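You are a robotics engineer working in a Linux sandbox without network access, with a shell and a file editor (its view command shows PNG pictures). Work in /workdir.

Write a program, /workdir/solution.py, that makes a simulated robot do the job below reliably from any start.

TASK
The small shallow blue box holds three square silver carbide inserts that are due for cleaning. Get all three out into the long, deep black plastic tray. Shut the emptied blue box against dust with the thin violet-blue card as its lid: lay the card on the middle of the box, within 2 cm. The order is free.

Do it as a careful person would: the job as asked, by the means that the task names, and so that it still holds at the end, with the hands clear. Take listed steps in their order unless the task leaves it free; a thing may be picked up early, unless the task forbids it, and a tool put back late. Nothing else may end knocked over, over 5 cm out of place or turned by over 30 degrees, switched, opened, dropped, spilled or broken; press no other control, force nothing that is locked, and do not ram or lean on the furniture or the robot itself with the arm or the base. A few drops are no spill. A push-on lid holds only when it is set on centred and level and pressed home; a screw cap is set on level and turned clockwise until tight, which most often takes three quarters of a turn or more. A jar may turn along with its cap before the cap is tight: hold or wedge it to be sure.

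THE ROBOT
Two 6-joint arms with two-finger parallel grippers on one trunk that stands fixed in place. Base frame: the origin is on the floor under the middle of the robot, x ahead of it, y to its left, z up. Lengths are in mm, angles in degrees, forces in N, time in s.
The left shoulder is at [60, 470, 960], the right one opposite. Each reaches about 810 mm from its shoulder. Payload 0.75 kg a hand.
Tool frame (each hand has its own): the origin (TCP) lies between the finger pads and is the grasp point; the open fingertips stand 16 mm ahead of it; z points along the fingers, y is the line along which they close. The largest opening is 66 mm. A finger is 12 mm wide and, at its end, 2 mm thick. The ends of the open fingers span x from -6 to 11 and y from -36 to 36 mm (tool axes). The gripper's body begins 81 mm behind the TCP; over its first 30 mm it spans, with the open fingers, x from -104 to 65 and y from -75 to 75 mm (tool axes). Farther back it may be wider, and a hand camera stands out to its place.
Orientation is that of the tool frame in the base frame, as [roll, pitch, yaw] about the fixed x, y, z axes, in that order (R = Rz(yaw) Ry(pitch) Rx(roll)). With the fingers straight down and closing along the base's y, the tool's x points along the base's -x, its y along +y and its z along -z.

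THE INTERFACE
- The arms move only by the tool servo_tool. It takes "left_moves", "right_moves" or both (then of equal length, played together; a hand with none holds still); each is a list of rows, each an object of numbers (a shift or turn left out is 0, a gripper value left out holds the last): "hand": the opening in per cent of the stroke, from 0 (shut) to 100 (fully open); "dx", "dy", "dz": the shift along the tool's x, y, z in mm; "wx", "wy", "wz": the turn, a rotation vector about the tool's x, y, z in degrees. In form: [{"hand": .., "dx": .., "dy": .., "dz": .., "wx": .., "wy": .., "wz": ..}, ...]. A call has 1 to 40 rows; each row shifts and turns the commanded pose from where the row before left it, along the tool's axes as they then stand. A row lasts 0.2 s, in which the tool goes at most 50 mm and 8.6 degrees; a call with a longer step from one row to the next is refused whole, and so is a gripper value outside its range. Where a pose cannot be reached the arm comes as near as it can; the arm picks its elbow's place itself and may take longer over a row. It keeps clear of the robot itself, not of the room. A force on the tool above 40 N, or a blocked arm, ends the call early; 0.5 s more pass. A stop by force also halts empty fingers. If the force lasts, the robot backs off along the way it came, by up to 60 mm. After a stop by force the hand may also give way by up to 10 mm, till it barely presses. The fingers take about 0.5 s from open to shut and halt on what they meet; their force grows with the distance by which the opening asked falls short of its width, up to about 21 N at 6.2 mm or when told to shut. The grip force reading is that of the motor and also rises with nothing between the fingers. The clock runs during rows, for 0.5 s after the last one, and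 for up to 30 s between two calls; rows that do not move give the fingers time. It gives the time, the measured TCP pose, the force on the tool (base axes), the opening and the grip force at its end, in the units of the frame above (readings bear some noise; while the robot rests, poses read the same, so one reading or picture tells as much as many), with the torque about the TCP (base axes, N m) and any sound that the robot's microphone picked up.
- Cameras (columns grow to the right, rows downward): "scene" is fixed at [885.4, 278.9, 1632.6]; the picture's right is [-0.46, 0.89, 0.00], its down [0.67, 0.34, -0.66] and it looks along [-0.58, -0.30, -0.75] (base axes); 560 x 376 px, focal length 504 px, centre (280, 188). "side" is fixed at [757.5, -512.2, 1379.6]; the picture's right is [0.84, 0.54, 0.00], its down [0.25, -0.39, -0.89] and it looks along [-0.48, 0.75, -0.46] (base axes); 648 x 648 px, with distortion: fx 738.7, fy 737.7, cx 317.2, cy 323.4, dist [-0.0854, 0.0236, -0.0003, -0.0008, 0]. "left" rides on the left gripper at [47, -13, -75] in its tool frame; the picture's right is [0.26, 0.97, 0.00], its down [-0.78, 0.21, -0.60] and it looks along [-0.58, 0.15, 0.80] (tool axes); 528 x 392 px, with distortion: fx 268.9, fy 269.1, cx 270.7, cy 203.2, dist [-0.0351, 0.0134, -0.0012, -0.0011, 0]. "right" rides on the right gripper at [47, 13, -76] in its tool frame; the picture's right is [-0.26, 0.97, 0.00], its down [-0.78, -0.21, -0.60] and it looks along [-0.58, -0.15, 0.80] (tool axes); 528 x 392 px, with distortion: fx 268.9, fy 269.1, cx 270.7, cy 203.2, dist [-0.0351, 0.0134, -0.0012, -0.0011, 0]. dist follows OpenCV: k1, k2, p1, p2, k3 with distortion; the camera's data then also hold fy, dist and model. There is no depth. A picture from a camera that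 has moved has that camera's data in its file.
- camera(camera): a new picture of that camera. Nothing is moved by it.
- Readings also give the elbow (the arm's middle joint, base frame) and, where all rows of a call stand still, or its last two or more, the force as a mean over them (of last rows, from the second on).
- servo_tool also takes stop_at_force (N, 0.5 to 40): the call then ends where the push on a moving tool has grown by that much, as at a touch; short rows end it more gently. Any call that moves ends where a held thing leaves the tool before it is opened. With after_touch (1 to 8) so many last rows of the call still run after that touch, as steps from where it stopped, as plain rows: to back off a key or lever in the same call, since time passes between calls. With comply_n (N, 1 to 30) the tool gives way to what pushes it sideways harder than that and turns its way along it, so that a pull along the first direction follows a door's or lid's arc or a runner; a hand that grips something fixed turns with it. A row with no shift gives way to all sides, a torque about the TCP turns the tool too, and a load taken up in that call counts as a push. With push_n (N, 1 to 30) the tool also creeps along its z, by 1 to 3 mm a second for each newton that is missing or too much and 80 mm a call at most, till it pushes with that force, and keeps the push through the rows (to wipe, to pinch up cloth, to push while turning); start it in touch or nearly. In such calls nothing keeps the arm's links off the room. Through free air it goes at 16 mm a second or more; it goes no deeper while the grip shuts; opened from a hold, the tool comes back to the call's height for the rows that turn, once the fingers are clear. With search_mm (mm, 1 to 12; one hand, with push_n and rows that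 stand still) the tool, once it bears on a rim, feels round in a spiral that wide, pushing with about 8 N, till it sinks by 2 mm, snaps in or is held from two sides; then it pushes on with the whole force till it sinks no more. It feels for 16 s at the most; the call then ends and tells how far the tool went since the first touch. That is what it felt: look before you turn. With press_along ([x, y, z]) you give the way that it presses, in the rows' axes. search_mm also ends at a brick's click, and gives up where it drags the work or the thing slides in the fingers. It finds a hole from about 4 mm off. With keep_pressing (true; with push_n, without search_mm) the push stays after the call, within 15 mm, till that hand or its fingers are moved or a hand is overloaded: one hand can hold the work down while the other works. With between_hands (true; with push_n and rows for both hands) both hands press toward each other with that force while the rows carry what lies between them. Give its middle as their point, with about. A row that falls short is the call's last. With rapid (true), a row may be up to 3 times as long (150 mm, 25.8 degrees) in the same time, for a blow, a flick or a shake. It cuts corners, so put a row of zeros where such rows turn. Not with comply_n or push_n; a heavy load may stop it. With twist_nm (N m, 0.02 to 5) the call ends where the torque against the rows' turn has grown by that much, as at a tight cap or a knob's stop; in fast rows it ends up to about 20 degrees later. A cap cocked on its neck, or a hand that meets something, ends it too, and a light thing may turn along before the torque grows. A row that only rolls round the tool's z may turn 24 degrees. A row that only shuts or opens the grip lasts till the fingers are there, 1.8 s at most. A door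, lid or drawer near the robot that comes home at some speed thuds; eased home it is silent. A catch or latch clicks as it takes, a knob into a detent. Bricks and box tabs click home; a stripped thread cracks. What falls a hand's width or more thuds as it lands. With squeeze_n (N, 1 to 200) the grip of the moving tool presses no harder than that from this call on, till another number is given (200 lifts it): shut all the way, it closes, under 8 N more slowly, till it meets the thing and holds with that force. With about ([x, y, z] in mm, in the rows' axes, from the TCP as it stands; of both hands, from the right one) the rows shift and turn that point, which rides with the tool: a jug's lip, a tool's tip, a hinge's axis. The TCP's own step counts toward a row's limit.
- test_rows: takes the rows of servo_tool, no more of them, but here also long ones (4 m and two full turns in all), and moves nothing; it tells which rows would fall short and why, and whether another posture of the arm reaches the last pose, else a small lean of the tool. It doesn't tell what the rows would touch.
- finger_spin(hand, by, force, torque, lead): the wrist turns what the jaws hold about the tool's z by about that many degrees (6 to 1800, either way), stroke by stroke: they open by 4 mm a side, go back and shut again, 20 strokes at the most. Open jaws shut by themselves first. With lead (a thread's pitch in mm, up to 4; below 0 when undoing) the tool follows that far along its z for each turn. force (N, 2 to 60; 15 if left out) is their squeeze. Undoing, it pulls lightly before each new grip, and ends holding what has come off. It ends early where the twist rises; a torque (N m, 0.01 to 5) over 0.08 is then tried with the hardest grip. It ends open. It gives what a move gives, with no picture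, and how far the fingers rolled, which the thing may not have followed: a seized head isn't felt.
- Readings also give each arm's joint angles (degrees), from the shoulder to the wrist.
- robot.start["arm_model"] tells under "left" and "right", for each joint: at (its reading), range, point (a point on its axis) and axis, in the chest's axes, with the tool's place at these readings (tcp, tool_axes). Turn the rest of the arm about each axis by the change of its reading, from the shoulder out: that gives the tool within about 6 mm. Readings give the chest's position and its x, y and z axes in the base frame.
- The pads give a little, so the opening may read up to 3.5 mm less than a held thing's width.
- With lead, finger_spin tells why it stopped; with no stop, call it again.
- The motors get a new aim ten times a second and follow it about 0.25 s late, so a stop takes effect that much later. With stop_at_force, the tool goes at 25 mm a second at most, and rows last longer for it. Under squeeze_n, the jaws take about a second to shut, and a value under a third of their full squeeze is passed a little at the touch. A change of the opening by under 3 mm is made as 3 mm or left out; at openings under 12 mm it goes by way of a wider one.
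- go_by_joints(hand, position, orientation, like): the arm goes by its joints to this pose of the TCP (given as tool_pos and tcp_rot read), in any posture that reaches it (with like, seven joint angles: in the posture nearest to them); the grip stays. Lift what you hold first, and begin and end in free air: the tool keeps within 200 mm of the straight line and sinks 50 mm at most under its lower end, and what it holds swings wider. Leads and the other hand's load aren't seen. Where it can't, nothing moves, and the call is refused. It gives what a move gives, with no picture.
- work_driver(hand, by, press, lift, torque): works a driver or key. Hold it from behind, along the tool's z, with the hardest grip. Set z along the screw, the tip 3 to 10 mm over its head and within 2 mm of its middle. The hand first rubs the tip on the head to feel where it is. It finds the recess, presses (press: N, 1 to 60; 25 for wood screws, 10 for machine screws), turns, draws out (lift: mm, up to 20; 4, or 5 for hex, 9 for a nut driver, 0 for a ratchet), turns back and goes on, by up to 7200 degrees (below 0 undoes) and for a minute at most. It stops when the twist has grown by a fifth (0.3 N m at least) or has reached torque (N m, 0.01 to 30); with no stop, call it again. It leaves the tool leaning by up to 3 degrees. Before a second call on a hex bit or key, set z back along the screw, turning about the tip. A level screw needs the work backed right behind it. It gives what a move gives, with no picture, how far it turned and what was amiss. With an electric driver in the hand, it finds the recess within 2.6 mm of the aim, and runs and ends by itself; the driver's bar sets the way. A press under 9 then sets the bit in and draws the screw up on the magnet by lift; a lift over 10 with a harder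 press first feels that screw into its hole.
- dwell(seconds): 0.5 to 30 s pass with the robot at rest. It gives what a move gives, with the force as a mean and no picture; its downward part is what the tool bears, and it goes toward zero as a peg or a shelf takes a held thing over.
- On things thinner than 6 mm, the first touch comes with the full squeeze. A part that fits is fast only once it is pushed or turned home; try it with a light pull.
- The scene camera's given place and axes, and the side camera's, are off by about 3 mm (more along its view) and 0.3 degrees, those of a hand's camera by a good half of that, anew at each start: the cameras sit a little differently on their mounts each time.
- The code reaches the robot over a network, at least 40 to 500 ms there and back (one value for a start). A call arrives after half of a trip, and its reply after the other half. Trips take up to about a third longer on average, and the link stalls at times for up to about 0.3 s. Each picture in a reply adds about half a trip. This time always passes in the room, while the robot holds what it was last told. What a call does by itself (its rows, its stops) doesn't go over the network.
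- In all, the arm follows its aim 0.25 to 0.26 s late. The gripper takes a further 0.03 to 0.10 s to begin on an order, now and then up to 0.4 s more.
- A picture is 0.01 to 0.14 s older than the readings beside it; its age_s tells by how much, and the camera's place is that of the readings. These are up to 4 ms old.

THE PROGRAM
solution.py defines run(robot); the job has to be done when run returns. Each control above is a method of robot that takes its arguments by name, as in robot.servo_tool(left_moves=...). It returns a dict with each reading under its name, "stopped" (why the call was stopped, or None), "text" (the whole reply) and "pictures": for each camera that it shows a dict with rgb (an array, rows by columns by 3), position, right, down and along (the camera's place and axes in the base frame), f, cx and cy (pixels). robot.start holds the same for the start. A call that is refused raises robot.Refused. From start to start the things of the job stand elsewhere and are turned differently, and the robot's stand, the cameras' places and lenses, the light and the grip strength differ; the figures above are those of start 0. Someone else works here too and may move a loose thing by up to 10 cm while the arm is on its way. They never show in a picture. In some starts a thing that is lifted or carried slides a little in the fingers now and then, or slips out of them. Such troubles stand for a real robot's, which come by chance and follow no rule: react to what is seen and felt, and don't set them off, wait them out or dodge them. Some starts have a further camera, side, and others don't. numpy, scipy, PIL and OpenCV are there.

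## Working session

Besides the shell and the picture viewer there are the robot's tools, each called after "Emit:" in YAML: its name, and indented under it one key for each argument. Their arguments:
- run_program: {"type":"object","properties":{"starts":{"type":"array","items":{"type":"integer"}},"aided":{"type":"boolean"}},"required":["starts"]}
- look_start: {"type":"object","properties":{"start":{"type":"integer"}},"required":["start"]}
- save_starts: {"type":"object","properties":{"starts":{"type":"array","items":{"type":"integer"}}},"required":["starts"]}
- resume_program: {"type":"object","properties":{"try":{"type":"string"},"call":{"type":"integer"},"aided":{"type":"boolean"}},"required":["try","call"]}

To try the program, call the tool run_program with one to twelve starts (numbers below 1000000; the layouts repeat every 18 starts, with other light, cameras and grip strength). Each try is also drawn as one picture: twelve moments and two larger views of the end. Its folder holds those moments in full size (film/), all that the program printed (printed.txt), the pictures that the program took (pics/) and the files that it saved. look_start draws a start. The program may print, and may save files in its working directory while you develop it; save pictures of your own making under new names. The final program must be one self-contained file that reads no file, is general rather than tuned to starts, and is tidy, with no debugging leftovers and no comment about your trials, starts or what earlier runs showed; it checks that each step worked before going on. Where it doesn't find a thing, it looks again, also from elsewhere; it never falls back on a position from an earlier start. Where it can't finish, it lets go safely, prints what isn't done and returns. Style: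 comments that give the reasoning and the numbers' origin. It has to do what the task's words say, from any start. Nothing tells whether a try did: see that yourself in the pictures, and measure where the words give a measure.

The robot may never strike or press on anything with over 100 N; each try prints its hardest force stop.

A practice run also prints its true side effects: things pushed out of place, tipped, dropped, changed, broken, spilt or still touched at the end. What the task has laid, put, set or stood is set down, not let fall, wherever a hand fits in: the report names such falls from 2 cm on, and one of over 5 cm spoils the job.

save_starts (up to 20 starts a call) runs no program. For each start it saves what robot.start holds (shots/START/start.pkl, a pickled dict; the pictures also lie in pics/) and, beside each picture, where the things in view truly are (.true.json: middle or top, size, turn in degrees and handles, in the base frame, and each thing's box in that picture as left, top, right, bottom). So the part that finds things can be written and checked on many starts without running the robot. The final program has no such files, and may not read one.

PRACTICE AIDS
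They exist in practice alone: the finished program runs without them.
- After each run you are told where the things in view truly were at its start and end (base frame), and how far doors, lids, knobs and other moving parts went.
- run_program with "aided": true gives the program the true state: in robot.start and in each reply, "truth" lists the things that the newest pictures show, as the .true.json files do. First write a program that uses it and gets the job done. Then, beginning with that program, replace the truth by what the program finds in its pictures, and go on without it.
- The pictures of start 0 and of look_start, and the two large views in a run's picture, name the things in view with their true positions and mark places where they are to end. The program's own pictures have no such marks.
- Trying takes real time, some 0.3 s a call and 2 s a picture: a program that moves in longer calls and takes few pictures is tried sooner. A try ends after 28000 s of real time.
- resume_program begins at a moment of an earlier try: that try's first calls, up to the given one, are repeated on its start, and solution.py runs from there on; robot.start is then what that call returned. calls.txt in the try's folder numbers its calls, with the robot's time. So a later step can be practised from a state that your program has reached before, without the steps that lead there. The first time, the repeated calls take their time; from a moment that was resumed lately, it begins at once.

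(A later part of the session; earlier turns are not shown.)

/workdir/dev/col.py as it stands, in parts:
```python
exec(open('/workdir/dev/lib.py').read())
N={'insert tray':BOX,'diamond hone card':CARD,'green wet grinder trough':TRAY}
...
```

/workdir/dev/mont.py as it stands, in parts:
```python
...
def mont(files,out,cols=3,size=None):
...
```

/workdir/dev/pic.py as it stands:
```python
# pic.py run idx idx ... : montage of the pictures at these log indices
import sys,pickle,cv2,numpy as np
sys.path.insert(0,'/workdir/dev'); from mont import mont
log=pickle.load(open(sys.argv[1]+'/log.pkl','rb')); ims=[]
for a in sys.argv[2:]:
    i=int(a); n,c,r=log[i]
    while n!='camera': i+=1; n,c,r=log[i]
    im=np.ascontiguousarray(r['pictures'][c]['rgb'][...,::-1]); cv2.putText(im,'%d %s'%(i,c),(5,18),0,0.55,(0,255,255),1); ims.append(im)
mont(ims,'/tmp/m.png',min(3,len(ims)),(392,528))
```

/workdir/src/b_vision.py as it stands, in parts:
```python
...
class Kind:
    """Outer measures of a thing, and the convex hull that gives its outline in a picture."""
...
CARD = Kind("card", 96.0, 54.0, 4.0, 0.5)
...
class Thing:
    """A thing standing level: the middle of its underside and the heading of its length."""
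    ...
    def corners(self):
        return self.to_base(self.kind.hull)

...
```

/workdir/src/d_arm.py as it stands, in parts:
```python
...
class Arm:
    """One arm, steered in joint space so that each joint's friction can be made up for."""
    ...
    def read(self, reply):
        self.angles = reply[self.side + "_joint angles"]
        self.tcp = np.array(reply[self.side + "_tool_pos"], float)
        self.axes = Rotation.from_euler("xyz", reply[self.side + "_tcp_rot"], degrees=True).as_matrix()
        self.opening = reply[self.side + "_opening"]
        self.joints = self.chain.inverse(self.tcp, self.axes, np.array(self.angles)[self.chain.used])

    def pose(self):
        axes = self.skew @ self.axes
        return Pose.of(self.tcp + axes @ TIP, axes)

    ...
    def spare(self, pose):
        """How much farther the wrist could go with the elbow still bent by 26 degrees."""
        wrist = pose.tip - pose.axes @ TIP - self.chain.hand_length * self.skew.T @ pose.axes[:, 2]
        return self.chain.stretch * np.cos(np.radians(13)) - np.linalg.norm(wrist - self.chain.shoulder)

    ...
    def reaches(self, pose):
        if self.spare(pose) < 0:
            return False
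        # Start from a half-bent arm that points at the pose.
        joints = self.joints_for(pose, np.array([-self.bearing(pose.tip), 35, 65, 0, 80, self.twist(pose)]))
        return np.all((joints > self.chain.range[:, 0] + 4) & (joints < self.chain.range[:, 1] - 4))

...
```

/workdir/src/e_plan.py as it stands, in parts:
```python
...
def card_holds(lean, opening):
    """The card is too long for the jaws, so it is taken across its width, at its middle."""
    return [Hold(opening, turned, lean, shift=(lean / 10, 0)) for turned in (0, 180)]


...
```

View /tmp/m.png

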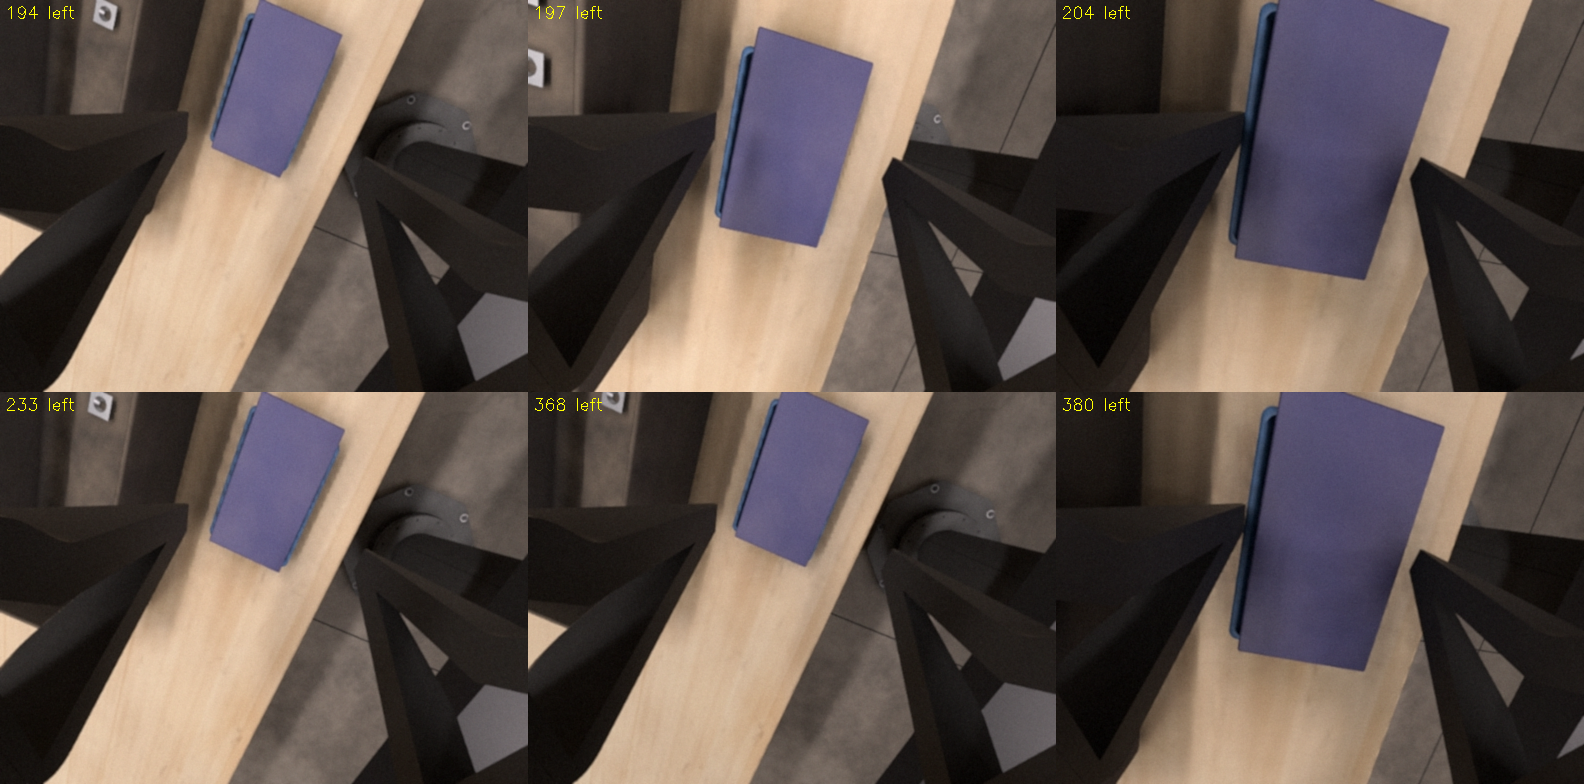

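```bash
cd /workdir && grep -n -B6 -A3 'down: off \[ 0.3 -0.6 -7.7' runs/009_start16/printed.txt; grep -n -E '^\[39[0-9]\]|^\[40[0-2]\]' runs/009_start6/printed.txt | cut -c1-170; echo; grep -h 'lower z' runs/009_start*/printed.txt | head -120
```

```text
314-[318]     fit card at (551.6, 176.0, 878.1), turned -95.8 0.96/1.00 [-0.5  3.7  0. ]
315-[318]   hover 7 err [ 1.4 -1.4  7.7]
316-[321]     fit card at (551.5, 176.0, 878.0), turned -95.8 0.96/1.00 [-0.5  3.7  0. ]
317-[321]   hover 7 err [ 0.3 -0.5  8. ]
318-[322]       lower z-floor 7.7 [551.8 173.6] lag 1.00 0.95
319-[323]     fit card at (551.5, 176.0, 878.0), turned -95.7 0.96/1.00 [-0.5  3.7  0. ]
320:[323]   down: off [ 0.3 -0.6 -7.7] tilt [-0.1 -0.2  0. ]
321-[324]   grip 0.1
322-Trying again: the card isn't in the fingers
323-[329]     fit card at (549.7, 174.8, 879.4), turned -96.0 0.94/1.00 [-0.9  3.5  0. ]
345:[390]     fit box at (387.0, -30.9, 879.7), turned -87.6 0.95/1.00 [-1.4  1.1 -0. ]
346:[390] card plan hold(op 64 turn 0 lean 15 roll 0 shift [1.5 0. ] cost 0.9 short 0.0 None) hold(op 61 turn 0 lean 15 roll 0 shift [1.5 0. ] cost 1.5 short 0.0 None)
347:[390] take card at (518.6, 169.7, 879.0), turned -85.8 hold(op 64 turn 0 lean 15 roll 0 shift [1.5 0. ] cost 0.9 short 0.0 None)
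348:[395]     fit card at (516.8, 170.0, 877.4), turned -86.3 0.91/1.00 [-1.7  1.  -0. ]
349:[395]   hover 30 err [ 1.6 -2.1 31.9]
350:[398]     fit card at (517.1, 169.8, 877.6), turned -86.5 0.95/1.00 [-1.8  0.9 -0. ]
351:[398]   hover 7 err [-0.4  1.   7.4]
352:[399]       lower z-floor 7.0 [517.2 169.1] lag 0.98 0.92
353:[400]     fit card at (517.1, 169.9, 877.6), turned -86.5 0.95/1.00 [-1.8  0.9 -0. ]
354:[400]   down: off [-0.7 -0.  -7. ] tilt [-0.3 -0.2  0. ]
355:[401]   grip 53.5
356:[402] route [array([390. , 158.7, 910.7]), array([387. , -32.4, 910.7])] hold(op 61 turn 0 lean 15 roll 0 shift [1.5 0. ] cost 1.8 short 0.0 None)

[17]       lower z-floor 0.8 [440.7  34. ] lag 0.93 0.41
[18]       lower z-floor 0.6 [441.   33.6] lag 0.61 0.61
[19]       lower z-floor 0.8 [441.2  33.4] lag 0.81 0.85
[20]       lower z-floor 0.6 [441.1  33.5] lag 1.01 1.03
[38]       lower z-floor 0.7 [439.1   9.7] lag 0.91 0.54
[39]       lower z-floor 0.7 [439.2   9.5] lag 0.73 0.68
[40]       lower z-floor 0.6 [439.4   9.4] lag 0.93 0.87
[55]       lower z-floor 0.4 [441.3  51.2] lag 0.75 0.22
[56]       lower z-floor 0.4 [441.4  51. ] lag 0.43 0.36
[57]       lower z-floor 0.3 [441.4  50.9] lag 0.63 0.61
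[58]       lower z-floor -0.2 [441.5  50.3] lag 0.83 0.82
[59]       lower z-floor -0.1 [441.6  50.1] lag 1.04 0.96
[68]       lower z-floor -2.3 [578.2  98.4] lag 0.92 -0.00
[69]       lower z-floor -2.7 [578.3  98.4] lag 0.18 0.21
[70]       lower z-floor -2.3 [578.5  98.2] lag 0.36 0.27
[71]       lower z-floor -2.4 [578.5  98.2] lag 0.54 0.45
[72]       lower z-floor -2.5 [578.6  98.2] lag 0.72 0.71
[73]       lower z-floor -2.4 [578.7  98. ] lag 0.90 0.95
[86]       lower z-floor 0.1 [438.6  14.9] lag 0.90 0.12
[87]       lower z-floor 0.1 [439.   14.4] lag 0.32 0.27
[88]       lower z-floor -0.0 [439.1  14.3] lag 0.51 0.43
[89]       lower z-floor -0.0 [439.3  14. ] lag 0.71 0.54
[90]       lower z-floor -0.0 [439.3  13.8] lag 0.90 0.74
[101]       lower z-floor -1.6 [571.7  73.9] lag 0.91 0.09
[102]       lower z-floor -1.7 [571.7  73.9] lag 0.27 0.27
[103]       lower z-floor -1.8 [571.8  73.8] lag 0.45 0.47
[104]       lower z-floor -1.9 [572.1  73.5] lag 0.63 0.68
[105]       lower z-floor -1.8 [572.2  73.5] lag 0.81 0.83
[106]       lower z-floor -1.8 [572.   73.2] lag 0.99 1.01
[123]       lower z-floor 0.7 [443.4  34.2] lag 0.59 0.28
[124]       lower z-floor 0.6 [443.5  34.1] lag 0.48 0.44
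[125]       lower z-floor 0.6 [443.7  33.9] lag 0.68 0.64
[126]       lower z-floor 0.6 [443.8  33.8] lag 0.88 0.80
[127]       lower z-floor 0.3 [444.5  33.3] lag 1.07 1.00
[145]       lower z-floor 0.5 [441.  46.] lag 0.81 0.32
[146]       lower z-floor 0.5 [441.2  46. ] lag 0.52 0.57
[147]       lower z-floor 0.4 [442.1  45.2] lag 0.72 0.64
[148]       lower z-floor 0.3 [442.2  45.1] lag 0.93 0.81
[159]       lower z-floor 4.6 [581.   49.7] lag 0.85 0.47
[160]       lower z-floor 4.1 [581.   49.7] lag 0.64 0.25
[161]       lower z-floor 4.1 [581.1  49.6] lag 0.82 0.38
[162]       lower z-floor 4.2 [582.   49.1] lag 0.99 0.51
[181]       lower z-floor 0.9 [528.2 230.1] lag 0.99 0.44
[182]       lower z-floor 0.9 [528.6 230.1] lag 0.66 0.67
[183]       lower z-floor 0.8 [528.7 230.1] lag 0.88 0.86
[184]       lower z-floor 0.9 [528.5 230.1] lag 1.09 1.04
[200]       lower z-floor 1.6 [435.7  36.6] lag 0.71 0.47
[201]       lower z-floor 1.6 [435.8  36.5] lag 0.67 0.56
[202]       lower z-floor 1.4 [435.9  36.4] lag 0.87 0.78
[203]       lower z-floor 1.4 [436.1  36.2] lag 1.07 0.90
[24]       lower z-floor 6.2 [440.8 -37.4] lag 0.80 0.17
[25]       lower z-floor 6.1 [441.3 -36.9] lag 1.00 0.31
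[42]       lower z-floor 6.0 [440.6 -39.6] lag 0.78 0.67
[43]       lower z-floor 3.5 [440.9 -39.8] lag 0.98 0.69
[44]       lower z-floor 2.3 [440.7 -39.7] lag 0.89 0.67
[45]       lower z-floor 1.2 [441.4 -39.1] lag 0.87 0.84
[46]       lower z-floor 0.6 [441.  -39.2] lag 1.04 1.12
[57]       lower z-floor 5.0 [567.9 -88.1] lag 0.98 0.14
[58]       lower z-floor 5.0 [568.1 -88.1] lag 0.32 0.14
[59]       lower z-floor 4.5 [569.1 -87.1] lag 0.50 0.26
[60]       lower z-floor 2.6 [568.8 -87.4] lag 0.68 0.29
[61]       lower z-floor 0.9 [568.8 -87.4] lag 0.47 0.27
[62]       lower z-floor 0.9 [569.2 -87.1] lag 0.45 0.35
[63]       lower z-floor 0.8 [569.1 -87.2] lag 0.63 0.39
[64]       lower z-floor 0.7 [569.  -87.2] lag 0.82 0.46
[65]       lower z-floor 0.5 [569.5 -87. ] lag 1.00 0.65
[83]       lower z-floor 1.0 [438.  -18.1] lag 0.90 0.24
[84]       lower z-floor 0.9 [438.  -18.1] lag 0.44 0.43
[85]       lower z-floor 1.0 [438. -18.] lag 0.63 0.57
[86]       lower z-floor 0.7 [438.2 -17.9] lag 0.83 0.73
[87]       lower z-floor 0.7 [438.4 -17.6] lag 1.02 0.92
[98]       lower z-floor 1.0 [569.1 -33.7] lag 1.27 0.41
[99]       lower z-floor 1.0 [569.1 -33.8] lag 0.58 0.68
[100]       lower z-floor 1.0 [569.2 -33.8] lag 0.76 0.91
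[101]       lower z-floor 1.1 [569.2 -33.8] lag 0.93 1.09
[116]       lower z-floor 1.8 [446.2  -3.4] lag 0.87 0.38
[117]       lower z-floor 1.4 [446.8  -2.8] lag 0.57 0.48
[118]       lower z-floor 1.6 [446.2  -4. ] lag 0.76 0.75
[119]       lower z-floor 1.3 [446.4  -3.9] lag 0.95 0.90
[133]       lower z-floor 1.2 [569.  -64.3] lag 1.35 0.87
[134]       lower z-floor 1.0 [569.  -64.3] lag 1.04 1.04
[163]       lower z-floor 1.9 [552.4 175.2] lag 0.91 0.49
[164]       lower z-floor 1.8 [552.5 175.2] lag 0.69 0.68
[165]       lower z-floor 1.7 [552.6 175.2] lag 0.89 0.85
[166]       lower z-floor 1.7 [552.7 175.2] lag 1.09 1.03
[180]       lower z-floor 2.4 [434.1 -31.4] lag 0.66 0.23
[181]       lower z-floor -0.5 [433.5 -31. ] lag 0.42 0.10
[182]       lower z-floor -0.7 [433.5 -31. ] lag 0.29 0.29
[183]       lower z-floor -2.1 [434. -31.] lag 0.47 -0.07
[184]       lower z-floor -2.4 [434.3 -31.4] lag 0.11 0.13
[185]       lower z-floor -2.4 [434.4 -31.4] lag 0.30 0.26
[186]       lower z-floor -2.5 [434.5 -31.5] lag 0.48 0.48
[187]       lower z-floor -2.4 [434.7 -31.7] lag 0.67 0.53
[188]       lower z-floor -2.4 [434.7 -31.7] lag 0.85 0.83
[189]       lower z-floor -2.4 [434.7 -31.7] lag 1.04 1.01
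[202]       lower z-floor 1.8 [437.2 -32.3] lag 0.43 0.54
[203]       lower z-floor -3.3 [436.5 -31.2] lag 0.62 0.51
[222]       lower z-floor 7.4 [435.9 -32.5] lag 0.62 0.59
[223]       lower z-floor 2.7 [435.6 -31.5] lag 0.69 0.37
[224]       lower z-floor 2.7 [436.  -31.3] lag 0.45 0.40
[225]       lower z-floor 1.3 [436.4 -31.6] lag 0.52 0.28
[226]       lower z-floor 1.0 [436.4 -31.6] lag 0.36 0.36
[244]       lower z-floor 3.1 [435.8 -32.1] lag 0.62 -0.04
[245]       lower z-floor 2.7 [436.  -32.5] lag 0.03 -0.07
[246]       lower z-floor 2.3 [435.8 -32.5] lag 0.10 -0.04
[247]       lower z-floor 1.6 [435.6 -32.3] lag 0.03 0.14
[248]       lower z-floor -0.5 [435.6 -32.4] lag 0.10 0.02
[265]       lower z-floor 3.9 [434.8 -32.9] lag 0.50 0.07
[266]       lower z-floor 3.8 [434.7 -33.1] lag 0.15 0.11
[267]       lower z-floor 3.7 [435.  -33.3] lag 0.22 0.26
[268]       lower z-floor 3.4 [434.9 -33.4] lag 0.29 0.33
[269]       lower z-floor 0.8 [434.6 -33.6] lag 0.37 0.36
[286]       lower z-floor 3.8 [433.4 -30.3] lag 0.59 0.66
[287]       lower z-floor 0.5 [432.7 -29.8] lag 0.73 0.55
[298]       lower z-floor 1.9 [551.6 177. ] lag 0.89 0.80
[299]       lower z-floor -0.1 [551.5 176.9] lag 1.00 0.75
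[300]       lower z-floor -0.1 [551.6 176.9] lag 0.96 0.93
[322]       lower z-floor 7.7 [551.8 173.6] lag 1.00 0.95
[339]       lower z-floor 3.3 [550.4 174.1] lag 0.98 0.58
[340]       lower z-floor 1.6 [550.3 174.1] lag 0.78 0.56
```

```bash
cd /workdir && python3 dev/pic.py runs/009_start5 31 63 97 115 122 124
```

```text
(no output)
```

View /tmp/m.png

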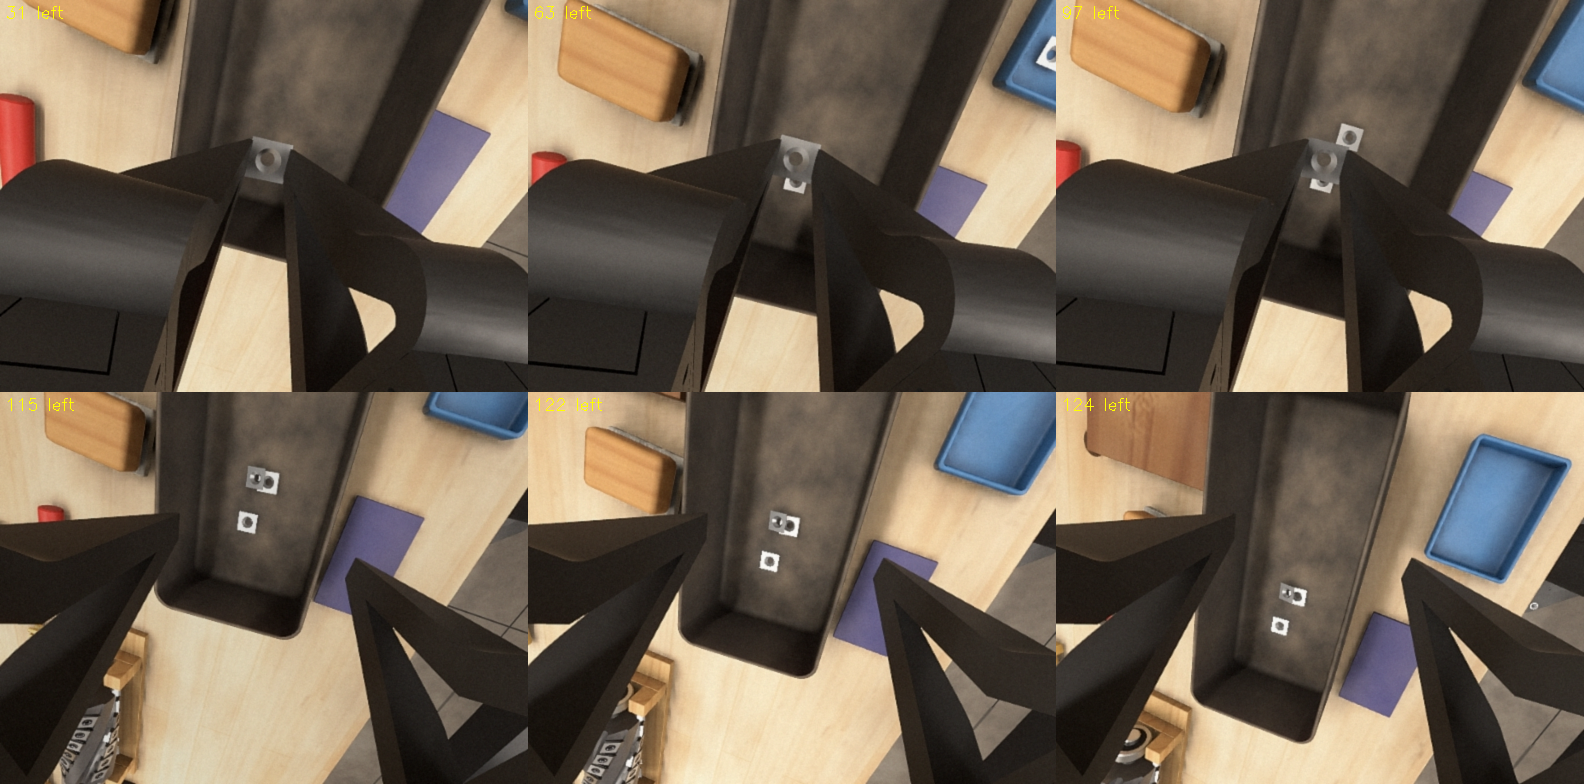

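```bash
cd /workdir && sed -n 1,75p runs/009_start16/printed.txt | grep -v -E 'cand|scale' | cut -c1-170; python3 dev/pic.py runs/009_start16 20 24 26 ; python3 - <<'E'
import pickle,numpy as np
np.set_printoptions(suppress=True,precision=2,linewidth=200)
log=pickle.load(open('runs/009_start16/log.pkl','rb'))
for i in list(range(20,30))+list(range(318,326)):
    n,a,r=log[i]
    if n=='servo':
        s='left' if 'left_moves' in a[1] else 'right'
        print(i,r[s+'_tool_pos'],r[s+'_joint angles'],r[s+'_ft_force'],r[s+'_opening'])
E
```

```text
[4] survey tray at (561.6, -18.0, 880.0), turned -88.5 0.66
[4] survey box at (442.0, -24.0, 880.0), turned -91.5 0.79
[4] survey card at (554.4, 174.6, 880.0), turned -91.5 0.77
[6]     fit box at (438.8, -19.7, 877.9), turned -92.3 0.93/1.00 [0.2 0.8 0. ]
[8]     tray tray at (558.6, -18.1, 877.9), turned -92.2 0.72 wrong 0.00
[8]     in tray [] 0
[10]     fit box at (438.5, -19.7, 877.9), turned -92.4 0.94/1.00 [ 0.1  0.8 -0. ]
[10] take insert at (437.7, -44.0, 881.9), turned -2.4 hold(op 23 turn 270 lean -10 roll 0 shift [-1.4  0. ] cost 2.2 short 0.0 None)
[15]     fit box at (439.6, -16.9, 878.0), turned -92.4 0.63/0.93 [1.1 0.6 0. ]
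[15]   hover 30 err [-0.5 -1.7 32. ]
[21]     fit box at (439.7, -17.2, 878.2), turned -92.3 0.55/0.90 [1.  0.5 0. ]
[21]   hover 7 err [-1.9 -0.   5.1]
[23]     fit box at (439.6, -17.1, 878.3), turned -92.2 0.55/0.90 [0.9 0.4 0. ]
[23]   hover 7 err [-0.3  0.7  6. ]
[24]       lower z-floor 6.2 [440.8 -37.4] lag 0.80 0.17
[25]       lower z-floor 6.1 [441.3 -36.9] lag 1.00 0.31
[26]     fit box at (439.4, -17.1, 878.4), turned -92.2 0.55/0.90 [0.9 0.3 0. ]
[26]   down: off [-3.5 -2.4 -6. ] tilt [ 0.4 -0.5  0. ]
[27]   grip 0.0
Trying again: the insert isn't in the fingers
[32]     fit box at (438.8, -18.6, 878.2), turned -92.4 0.94/1.00 [0.6 0.5 0. ]
[32] take insert at (438.0, -42.8, 882.2), turned -2.2 hold(op 23 turn 270 lean -10 roll 0 shift [-1.4  0. ] cost 2.4 short 0.0 None)
[36]     fit box at (439.7, -16.6, 877.7), turned -92.4 0.64/0.93 [1.2 0.4 0. ]
[36]   hover 30 err [-0.7  0.2 29.8]
[41]     fit box at (439.7, -17.4, 878.0), turned -92.1 0.55/0.90 [1.  0.3 0. ]
[41]   hover 7 err [-0.4  0.5  5.8]
[42]       lower z-floor 6.0 [440.6 -39.6] lag 0.78 0.67
[43]       lower z-floor 3.5 [440.9 -39.8] lag 0.98 0.69
[44]       lower z-floor 2.3 [440.7 -39.7] lag 0.89 0.67
[45]       lower z-floor 1.2 [441.4 -39.1] lag 0.87 0.84
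[46]       lower z-floor 0.6 [441.  -39.2] lag 1.04 1.12
[47]     fit box at (439.7, -17.1, 878.1), turned -92.3 0.53/0.89 [0.9 0.3 0. ]
[47]   down: off [-1.3 -2.  -0.6] tilt [-0.1 -0.2  0. ]
[48]   grip 14.2
[50] drop hold(op 22 turn 0 lean -10 roll 14 shift [ 72.  -11.2] cost 4.4 short 0.0 None) [567.1 -90.5 881.4]
20 [437.1, -40.3, 904.4] [46.9, 43.6, 0.0, 53.1, 5.4, 76.7, -41.8] [-15.8, -18.6, -3.2] 22.6
22 [438.5, -39.6, 905.4] [46.8, 43.5, 0.0, 53.0, 5.6, 76.3, -41.7] [0.1, 0.7, -7.6] 22.6
24 [440.7, -37.4, 905.6] [46.7, 44.1, 0.0, 51.9, 5.7, 76.5, -41.4] [-7.4, -7.6, 0.9] 22.6
25 [441.2, -36.9, 905.5] [46.7, 44.1, 0.0, 51.9, 5.7, 76.3, -41.4] [-4.1, -4.3, 2.4] 22.6
27 [440.9, -36.8, 903.1] [46.7, 44.4, 0.0, 51.9, 5.9, 76.4, -41.4] [-10.5, -9.5, -0.7] 0.0
28 [441.0, -36.7, 903.3] [46.7, 44.4, 0.0, 51.8, 5.9, 76.4, -41.4] [-7.1, -5.2, -2.2] 22.1
29 [442.2, -38.5, 923.5] [46.5, 44.0, 0.0, 48.6, 5.9, 80.2, -41.3] [-0.8, -0.2, -9.1] 22.1
319 [551.9, 181.8, 903.9] [24.5, 40.4, 0.0, 60.7, 18.2, 70.0, 103.3] [21.0, -9.4, -2.1] 66.0
320 [552.4, 181.7, 901.7] [24.5, 40.6, 0.0, 60.7, 18.2, 69.7, 103.2] [-19.5, 7.6, -1.5] 66.0
322 [552.6, 181.8, 901.4] [24.5, 40.7, 0.0, 60.7, 18.2, 69.7, 103.1] [-12.5, 4.2, 1.2] 66.0
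324 [553.7, 181.8, 900.0] [24.4, 41.0, 0.0, 60.4, 18.2, 69.7, 103.0] [-6.8, 2.3, 1.7] 0.1
325 [553.7, 181.9, 899.9] [24.4, 41.0, 0.0, 60.4, 18.2, 69.7, 103.0] [-6.5, 3.2, 0.9] 60.6
```

View /tmp/m.png

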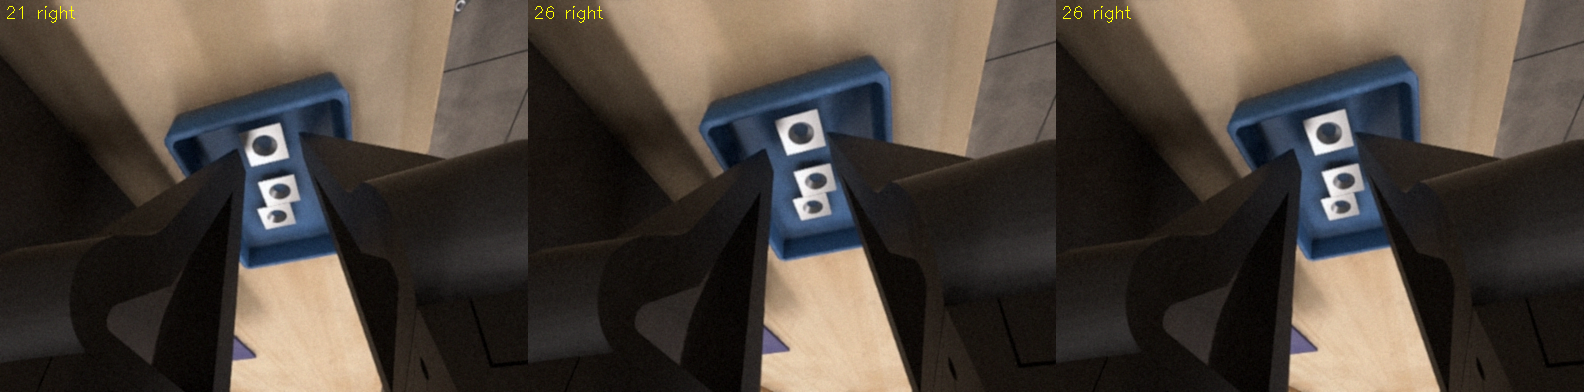

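```bash
cd /workdir && cat dev/lib.py; python3 - <<'E'
import json,glob
for s in (0,5):
    names={}
    for f in glob.glob('shots/%d/pics/*.true.json'%s):
        d=json.load(open(f))
        items=d if isinstance(d,list) else d.get('things',d)
        for t in items: names[t['name']]=t
    for n,t in names.items(): print(s,{k:v for k,v in t.items() if k!='box'})
E
```

```text
import pickle,sys,json,glob,time
exec(''.join(open('/workdir/src/'+f).read() for f in ('a_head.py','b_vision.py','c_finger.py','d_arm.py','e_plan.py','f_job.py')))
np.set_printoptions(suppress=True,linewidth=220,precision=1)
VERB=[False]
def dbg(*a):
    if VERB[0]: print(*a)
sys.path.insert(0,'/workdir/dev'); from mont import mont
def draw(view,things,scale=1,mask=True):
    im=view.rgb[...,::-1].copy()
    if mask:
        im[view.hidden>0]=(im[view.hidden>0]*0.6+np.array([0,90,0])).astype(np.uint8)
    im=cv2.resize(im,None,fx=scale,fy=scale,interpolation=cv2.INTER_CUBIC)
    for t in things:
        if t is None: continue
        for part in np.split(t.kind.hull,2):
            cv2.polylines(im,[np.clip(((view.project(t.to_base(part))+0.5)*scale-0.5)*16,-1e6,1e6).astype(np.int32)],True,(0,0,255),1,cv2.LINE_AA,4)
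    return im
0 {'name': 'carbide insert', 'centre': [440.0, 30.0, 885.0], 'size': [15.0, 15.0, 2.0], 'yaw': -90.0, 'tilt': 0, 'foot_top_z': [884.0, 886.0]}
0 {'name': 'green wet grinder trough', 'centre': [560.0, 30.0, 914.0], 'size': [108.0, 250.0, 69.0], 'yaw': 0.0, 'tilt': 0, 'foot_top_z': [880.0, 949.0]}
0 {'name': 'diamond hone card', 'centre': [528.0, 228.0, 882.0], 'size': [96.0, 54.0, 4.0], 'yaw': -90.0, 'tilt': 0, 'foot_top_z': [880.0, 884.0]}
0 {'name': 'insert tray', 'centre': [440.0, 30.0, 888.0], 'size': [85.0, 60.0, 16.0], 'yaw': -90.0, 'tilt': 0, 'foot_top_z': [880.0, 896.0]}
0 {'name': 'beech blank', 'centre': [474.0, -230.0, 900.0], 'size': [120.0, 60.0, 40.0], 'yaw': -85.0, 'tilt': 0, 'foot_top_z': [880.0, 920.0]}
0 {'name': 'wax tin lid', 'centre': [604.0, -250.0, 916.0], 'size': [88.0, 87.0, 10.0], 'yaw': -90.0, 'tilt': 0, 'foot_top_z': [911.0, 921.0]}
0 {'name': 'wax tin', 'centre': [604.0, -250.0, 899.0], 'size': [89.0, 89.0, 38.0], 'yaw': -90.0, 'tilt': 0, 'foot_top_z': [880.0, 918.0]}
5 {'name': 'carbide insert', 'centre': [440.0, 30.0, 885.0], 'size': [15.0, 15.0, 2.0], 'yaw': -90.0, 'tilt': 0, 'foot_top_z': [884.0, 886.0]}
5 {'name': 'green wet grinder trough', 'centre': [562.0, 111.0, 914.0], 'size': [108.0, 250.0, 69.0], 'yaw': -176.0, 'tilt': 0, 'foot_top_z': [880.0, 949.0]}
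5 {'name': 'diamond hone card', 'centre': [457.0, 178.0, 882.0], 'size': [96.0, 54.0, 4.0], 'yaw': -90.0, 'tilt': 0, 'foot_top_z': [880.0, 884.0]}
5 {'name': 'insert tray', 'centre': [440.0, 30.0, 888.0], 'size': [85.0, 60.0, 16.0], 'yaw': -90.0, 'tilt': 0, 'foot_top_z': [880.0, 896.0]}
5 {'name': 'beech blank', 'centre': [474.0, -230.0, 900.0], 'size': [120.0, 60.0, 40.0], 'yaw': -85.0, 'tilt': 0, 'foot_top_z': [880.0, 920.0]}
5 {'name': 'wax tin lid', 'centre': [604.0, -250.0, 916.0], 'size': [88.0, 87.0, 10.0], 'yaw': -90.0, 'tilt': 0, 'foot_top_z': [911.0, 921.0]}
```

```bash
cd /workdir && cat > dev/near.py <<'E'
exec(open('/workdir/dev/lib.py').read())
ims=[]
for s in range(18):
    things={}
    for f in glob.glob('shots/%d/pics/*.true.json'%s):
        d=json.load(open(f)); items=d if isinstance(d,list) else d.get('things',d)
        for t in items: things[(t['name'],tuple(t['centre']))]=t
    im=np.full((400,300,3),255,np.uint8)
    for (n,_),t in things.items():
        k=Kind(n,*t['size'],0.1); T=Thing(k,t['centre'],t['yaw'])
        c=T.corners()[:16]; px=np.stack([(c[:,0]-150)/2,(400-c[:,1])/2],1).astype(np.int32)
        col={'insert tray':(255,0,0),'diamond hone card':(200,0,200),'green wet grinder trough':(0,0,0)}.get(n,(0,128,255))
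        cv2.polylines(im,[px],True,col,1)
        if col==(0,128,255): cv2.putText(im,'%s %d'%(n[:8],t['foot_top_z'][1]-880),tuple(px.mean(0).astype(int)-[25,0]),0,0.3,(0,0,200),1)
    cv2.putText(im,str(s),(5,15),0,0.5,(0,0,0),1); ims.append(im)
mont(ims,'/tmp/m.png',6,(400,300))
E
python3 dev/near.py; cp /tmp/m.png /tmp/m1.png; python3 - <<'E'
import cv2,sys
sys.path.insert(0,'/workdir/dev'); from mont import mont
ims=[cv2.imread('/workdir/shots/%d/pics/'%s+[f for f in __import__('os').listdir('/workdir/shots/%d/pics'%s) if f.endswith('scene.png')][0]) for s in (0,5,16,7,11,13)]
mont(ims,'/tmp/m2.png',3,(376,560))
E
```

```text
(no output)
```

View /tmp/m1.png

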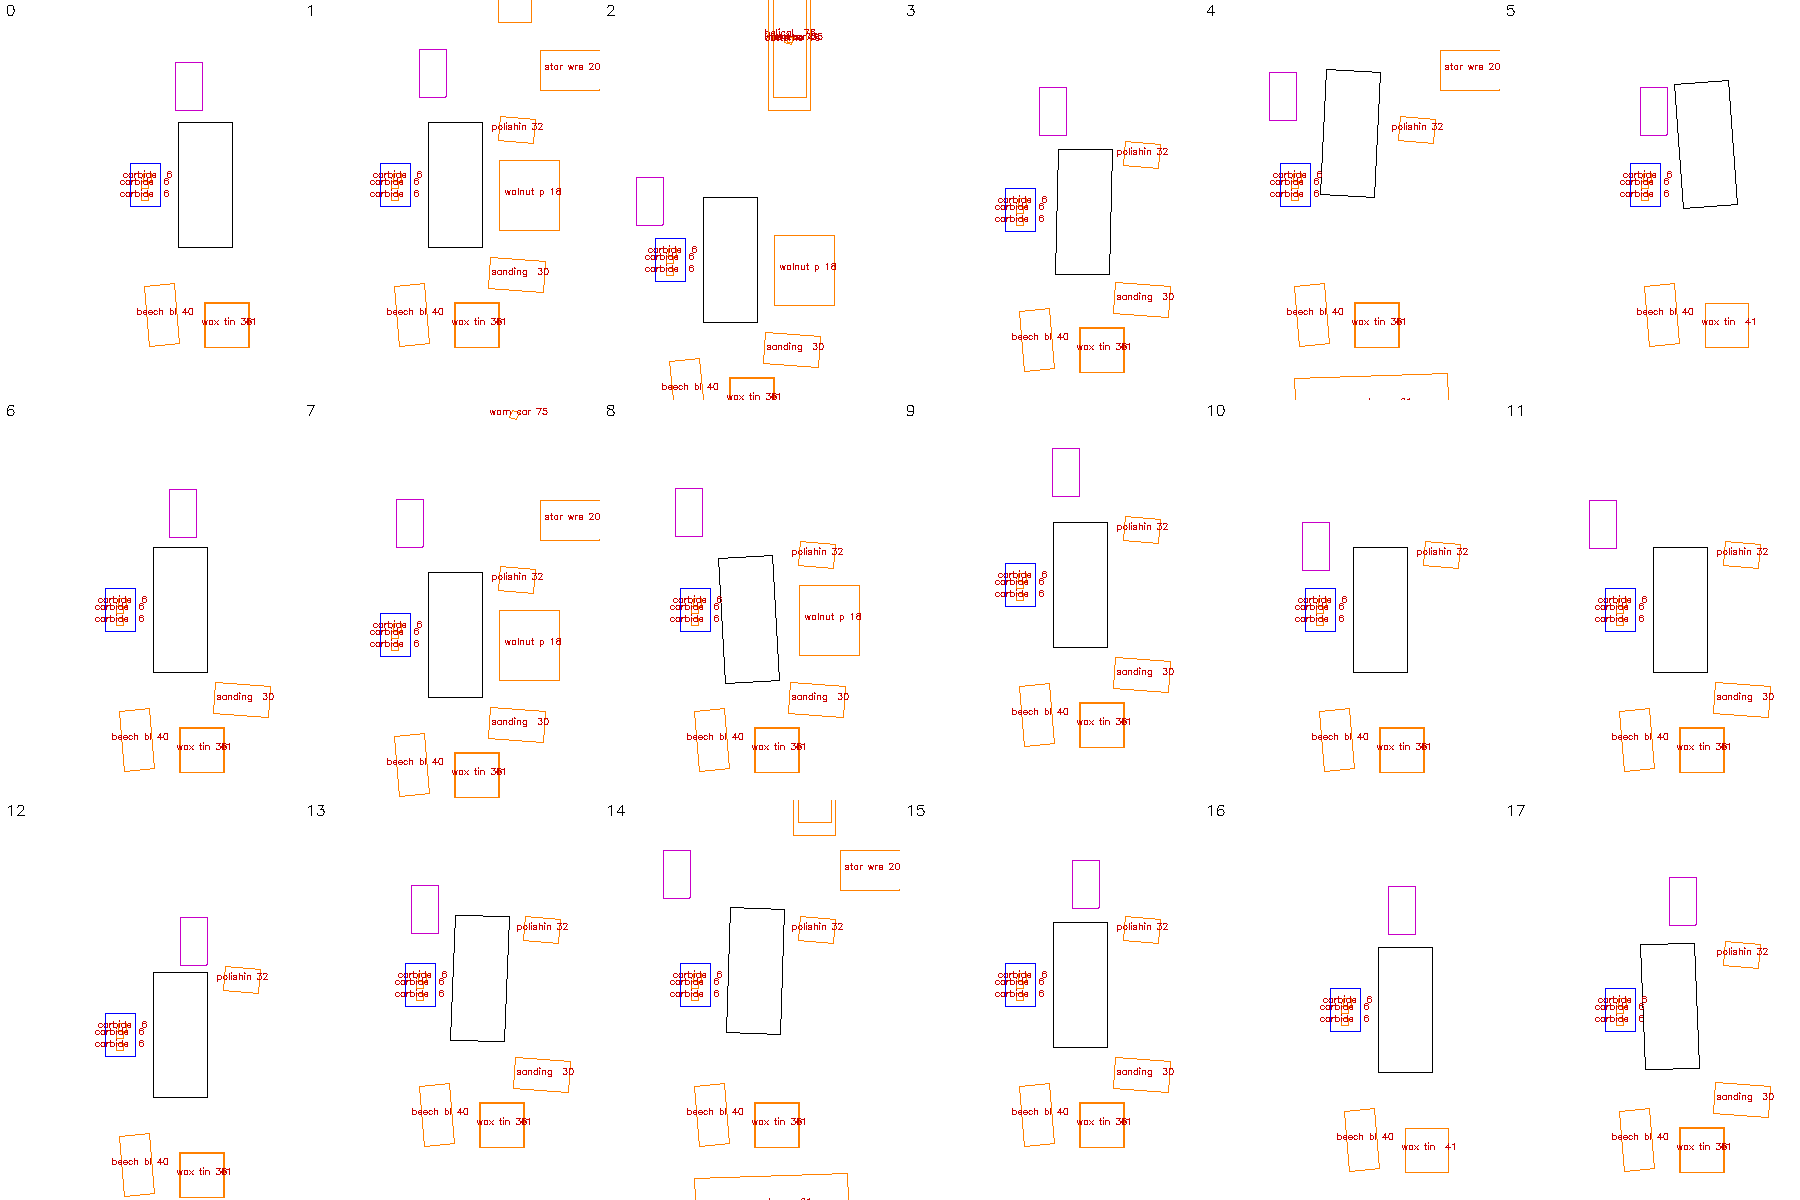

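View /tmp/m2.png

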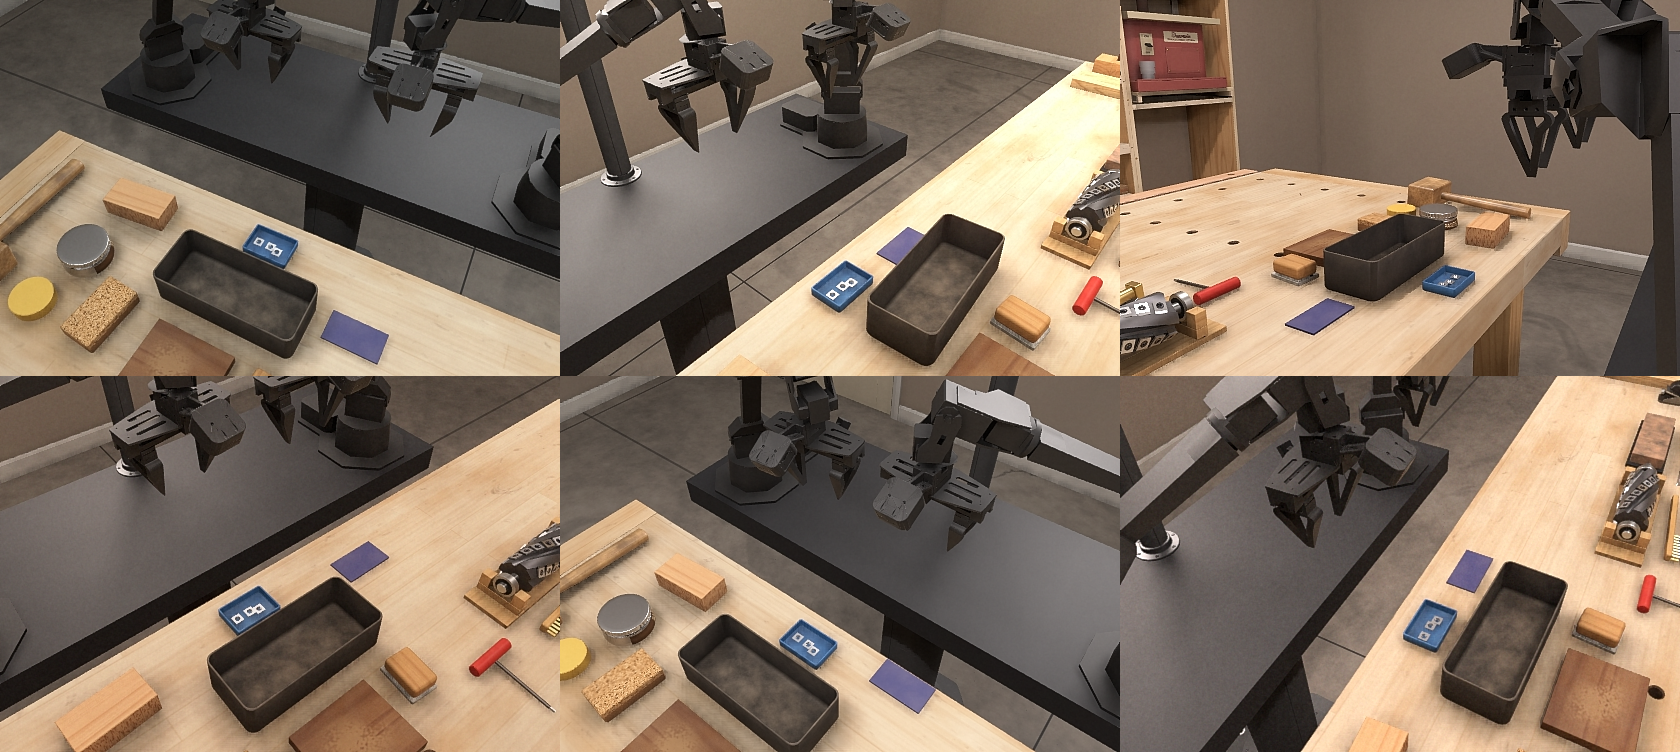

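```bash
cd /workdir && python3 - <<'E'
import pickle,numpy as np
np.set_printoptions(suppress=True,precision=2,linewidth=200)
log=pickle.load(open('runs/009_start5/log.pkl','rb'))
for i in list(range(58,76)):
    n,a,r=log[i]
    if n!='camera':
        s='left'
        print(i,n,r['t'],len(a[0]) if a else None,r[s+'_tool_pos'],r[s+'_opening'],r['stopped'])
print(log[69][2]['text'])
E
ls runs/009_start5; grep -h STOPPED runs/*/printed.txt
```

```text
59 servo 93.3 4 [438.0, 11.4, 902.1] 14.0 None
60 servo 95.4 6 [437.0, 11.6, 926.7] 14.0 None
61 servo 97.4 6 [437.8, 10.5, 989.7] 14.0 None
62 servo 100.8 12 [566.4, 149.0, 991.4] 14.0 None
64 servo 103.1 3 [564.0, 149.3, 986.6] 14.0 None
65 servo 105.1 6 [562.9, 146.7, 944.3] 14.0 None
66 servo 106.9 5 [563.3, 147.3, 917.0] 14.0 None
67 servo 108.4 3 [563.7, 148.1, 914.6] 14.0 None
68 servo 109.8 3 [562.8, 149.1, 903.2] 14.0 None
69 servo 111.7 3 [562.5, 148.9, 902.1] 2.2 stopped in row 3 (left hand): the held thing left the tool; the commanded pose is now the measured one
70 go_by_joints 112.7 None [561.2, 149.3, 901.8] 2.2 None
71 servo 115.4 4 [562.0, 150.0, 903.0] 22.1 None
72 servo 117.2 5 [558.5, 153.5, 912.5] 22.1 None
73 servo 118.8 4 [561.4, 150.9, 920.6] 22.1 None
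74 servo 121.0 7 [561.0, 150.8, 984.3] 22.1 None
75 servo 123.5 8 [421.5, 41.3, 995.1] 65.9 None
t: 111.7
left_tool_pos: [562.5, 148.9, 902.1]
left_tcp_rot: [-173.5, -15.6, -85.3]
left_ft_force: [-6.5, 3.4, -0.3]
left_mean force: [-5.68, 2.6, 5.29]
left_wrist_torque: [-0.01, -0.13, 0.03]
left_opening: 2.2
left_grip_force: 11.7
left_joint angles: [29.6, 43.6, 0.0, 54.7, 9.8, 67.7, 122.5]
left_elbow: [277.0, 346.9, 1135.9]
right_tool_pos: [254.2, -387.3, 1142.3]
right_tcp_rot: [178.7, 1.2, -180.0]
right_ft_force: [0.4, -0.5, -0.1]
right_mean force: [0.73, 0.14, 0.17]
right_wrist_torque: [-0.03, -0.01, -0.03]
right_opening: 65.9
right_grip_force: 0.1
right_joint angles: [22.2, -26.7, 0.0, 99.8, 0.8, 105.3, 22.4]
right_elbow: [-15.0, -501.0, 1255.1]
left joints allow a turn about the tool's z of: [290.0, -50.0]
chest position: [-0.1, -0.0, 959.9]
chest axes: [[1.0, 0.0, 0.0], [0.0, 1.0, 0.0], [0.0, 0.0, 1.0]]
stopped in row 3 (left hand): the held thing left the tool; the commanded pose is now the measured one
calls.txt
film
film.png
log.pkl
pics
printed.txt
solution.py
   STOPPED 94 stopped in row 4 (left hand): the held thing left the tool; the commanded pose is now the measured one
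   STOPPED 24 stopped in row 7 (left hand): the held thing left the tool; the commanded pose is now the measured one
   STOPPED 44 stopped in row 6 (left hand): the held thing left the tool; the commanded pose is now the measured one
   STOPPED 131 stopped in row 6 (left hand): the held thing left the tool; the commanded pose is now the measured one
   STOPPED 69 stopped in row 3 (left hand): the held thing left the tool; the commanded pose is now the measured one
```

```bash
cd /workdir && cat dev/tplan.py | head -40; cat > dev/reach.py <<'E'
exec(open('/workdir/dev/lib.py').read())
class R: start=pickle.load(open('/workdir/shots/16/start.pkl','rb'))
for side in ('left','right'):
    arm=Arm(R,side)
    for x in (250,300,350,400,440,480,520,560,600,640):
        row=[]
        for lean in (0,20,30):
            ys=[y for y in range(-400,401,10) if any(arm.reaches(h.pose(Thing(CARD,[x,y,896],-90))) and arm.spare(h.pose(Thing(CARD,[x,y,910],-90)))>0 for l in {lean,-lean} for h in card_holds(l,61))]
            row.append((min(ys),max(ys)) if ys else None)
        print(side,x,row)
E
python3 dev/reach.py
```

```text
exec(open('/workdir/dev/lib.py').read())
for s in range(18):
    d=pickle.load(open(f'shots/{s}/start.pkl','rb')); T={}
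    for f in glob.glob(f'shots/{s}/pics/*.true.json'):
        for t in json.load(open(f))['things']: T.setdefault(t['name'],t)
    class R: start=d
    J=Job(R); mk=lambda k,n,y=0:Thing(k,T[n]['centre'][:2]+[880],T[n]['yaw']+y)
    J.things={BOX:mk(BOX,'insert tray'),TRAY:mk(TRAY,'green wet grinder trough',90),CARD:mk(CARD,'diamond hone card')}
    near=lambda *th:min(J.arms,key=lambda a:max(np.linalg.norm(t.foot-a.chain.shoulder) for t in th))
    J.arm=near(J.box); J.arm.pose=lambda:J.arm.vantage(J.box.foot,100); t0=time.time()
    ins=[Thing(INSERT,J.box.foot+[x,y,4],0) for x,y in((0,-24),(0,0),(5,15))]
    print(s,J.arm.side)
    while ins:
        pl=[(best_hold(J.arm,i,insert_holds(),[o for o in ins if o is not i]+list(J.things.values())),i) for i in ins]
        h,i=min(pl,key=lambda p:p[0].cost); ins.remove(i); J.hold=h
        dh=best_hold(J.arm,J.tray_floor(),drop_holds([p[0] for p in J.in_tray],J.tray.to_own(i.foot)[0],h.lean),[J.tray]); sp=J.tray.to_own(dh.pose(J.tray).tip); J.in_tray.append(sp)
        print('   ',(i.foot-J.box.foot)[:2],h,'->',dh)
    J.arm=near(J.box,J.card); J.arm.pose=lambda:J.arm.vantage(J.box.foot,100); a,b=J.plan_card()
    st,go=a.pose(J.card).at_height(911),b.pose(J.lid()).at_height(911)
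    pts=np.vstack([finger_points(54),BODY,(J.card.corners()-a.pose(J.card).tip)@st.axes])
    r=low_route(st,go,pts,J.tray)
    print('    card',J.arm.side,a,b,J.card.foot[:2],r and [p.tip[:2] for p in r],'%.1fs'%(time.time()-t0))
left 250 [(-60, 400), (-140, 400), (-170, 400)]
left 300 [(-40, 400), (-120, 400), (-150, 400)]
left 350 [(-10, 400), (-90, 400), (-130, 400)]
left 400 [(20, 400), (-60, 400), (-100, 400)]
left 440 [(50, 400), (-20, 400), (-60, 400)]
left 480 [(90, 400), (10, 400), (-20, 400)]
left 520 [(140, 400), (60, 400), (20, 400)]
left 560 [(200, 400), (130, 400), (90, 400)]
left 600 [(300, 400), (220, 400), (170, 400)]
left 640 [None, None, None]
right 250 [(-400, 60), (-400, 140), (-400, 170)]
right 300 [(-400, 40), (-400, 120), (-400, 150)]
right 350 [(-400, 10), (-400, 90), (-400, 130)]
right 400 [(-400, -20), (-400, 60), (-400, 90)]
right 440 [(-400, -50), (-400, 20), (-400, 60)]
right 480 [(-400, -90), (-400, -10), (-400, 20)]
right 520 [(-400, -140), (-400, -60), (-400, -20)]
right 560 [(-400, -210), (-400, -130), (-400, -90)]
right 600 [(-400, -300), (-400, -220), (-400, -170)]
right 640 [None, None, None]
```

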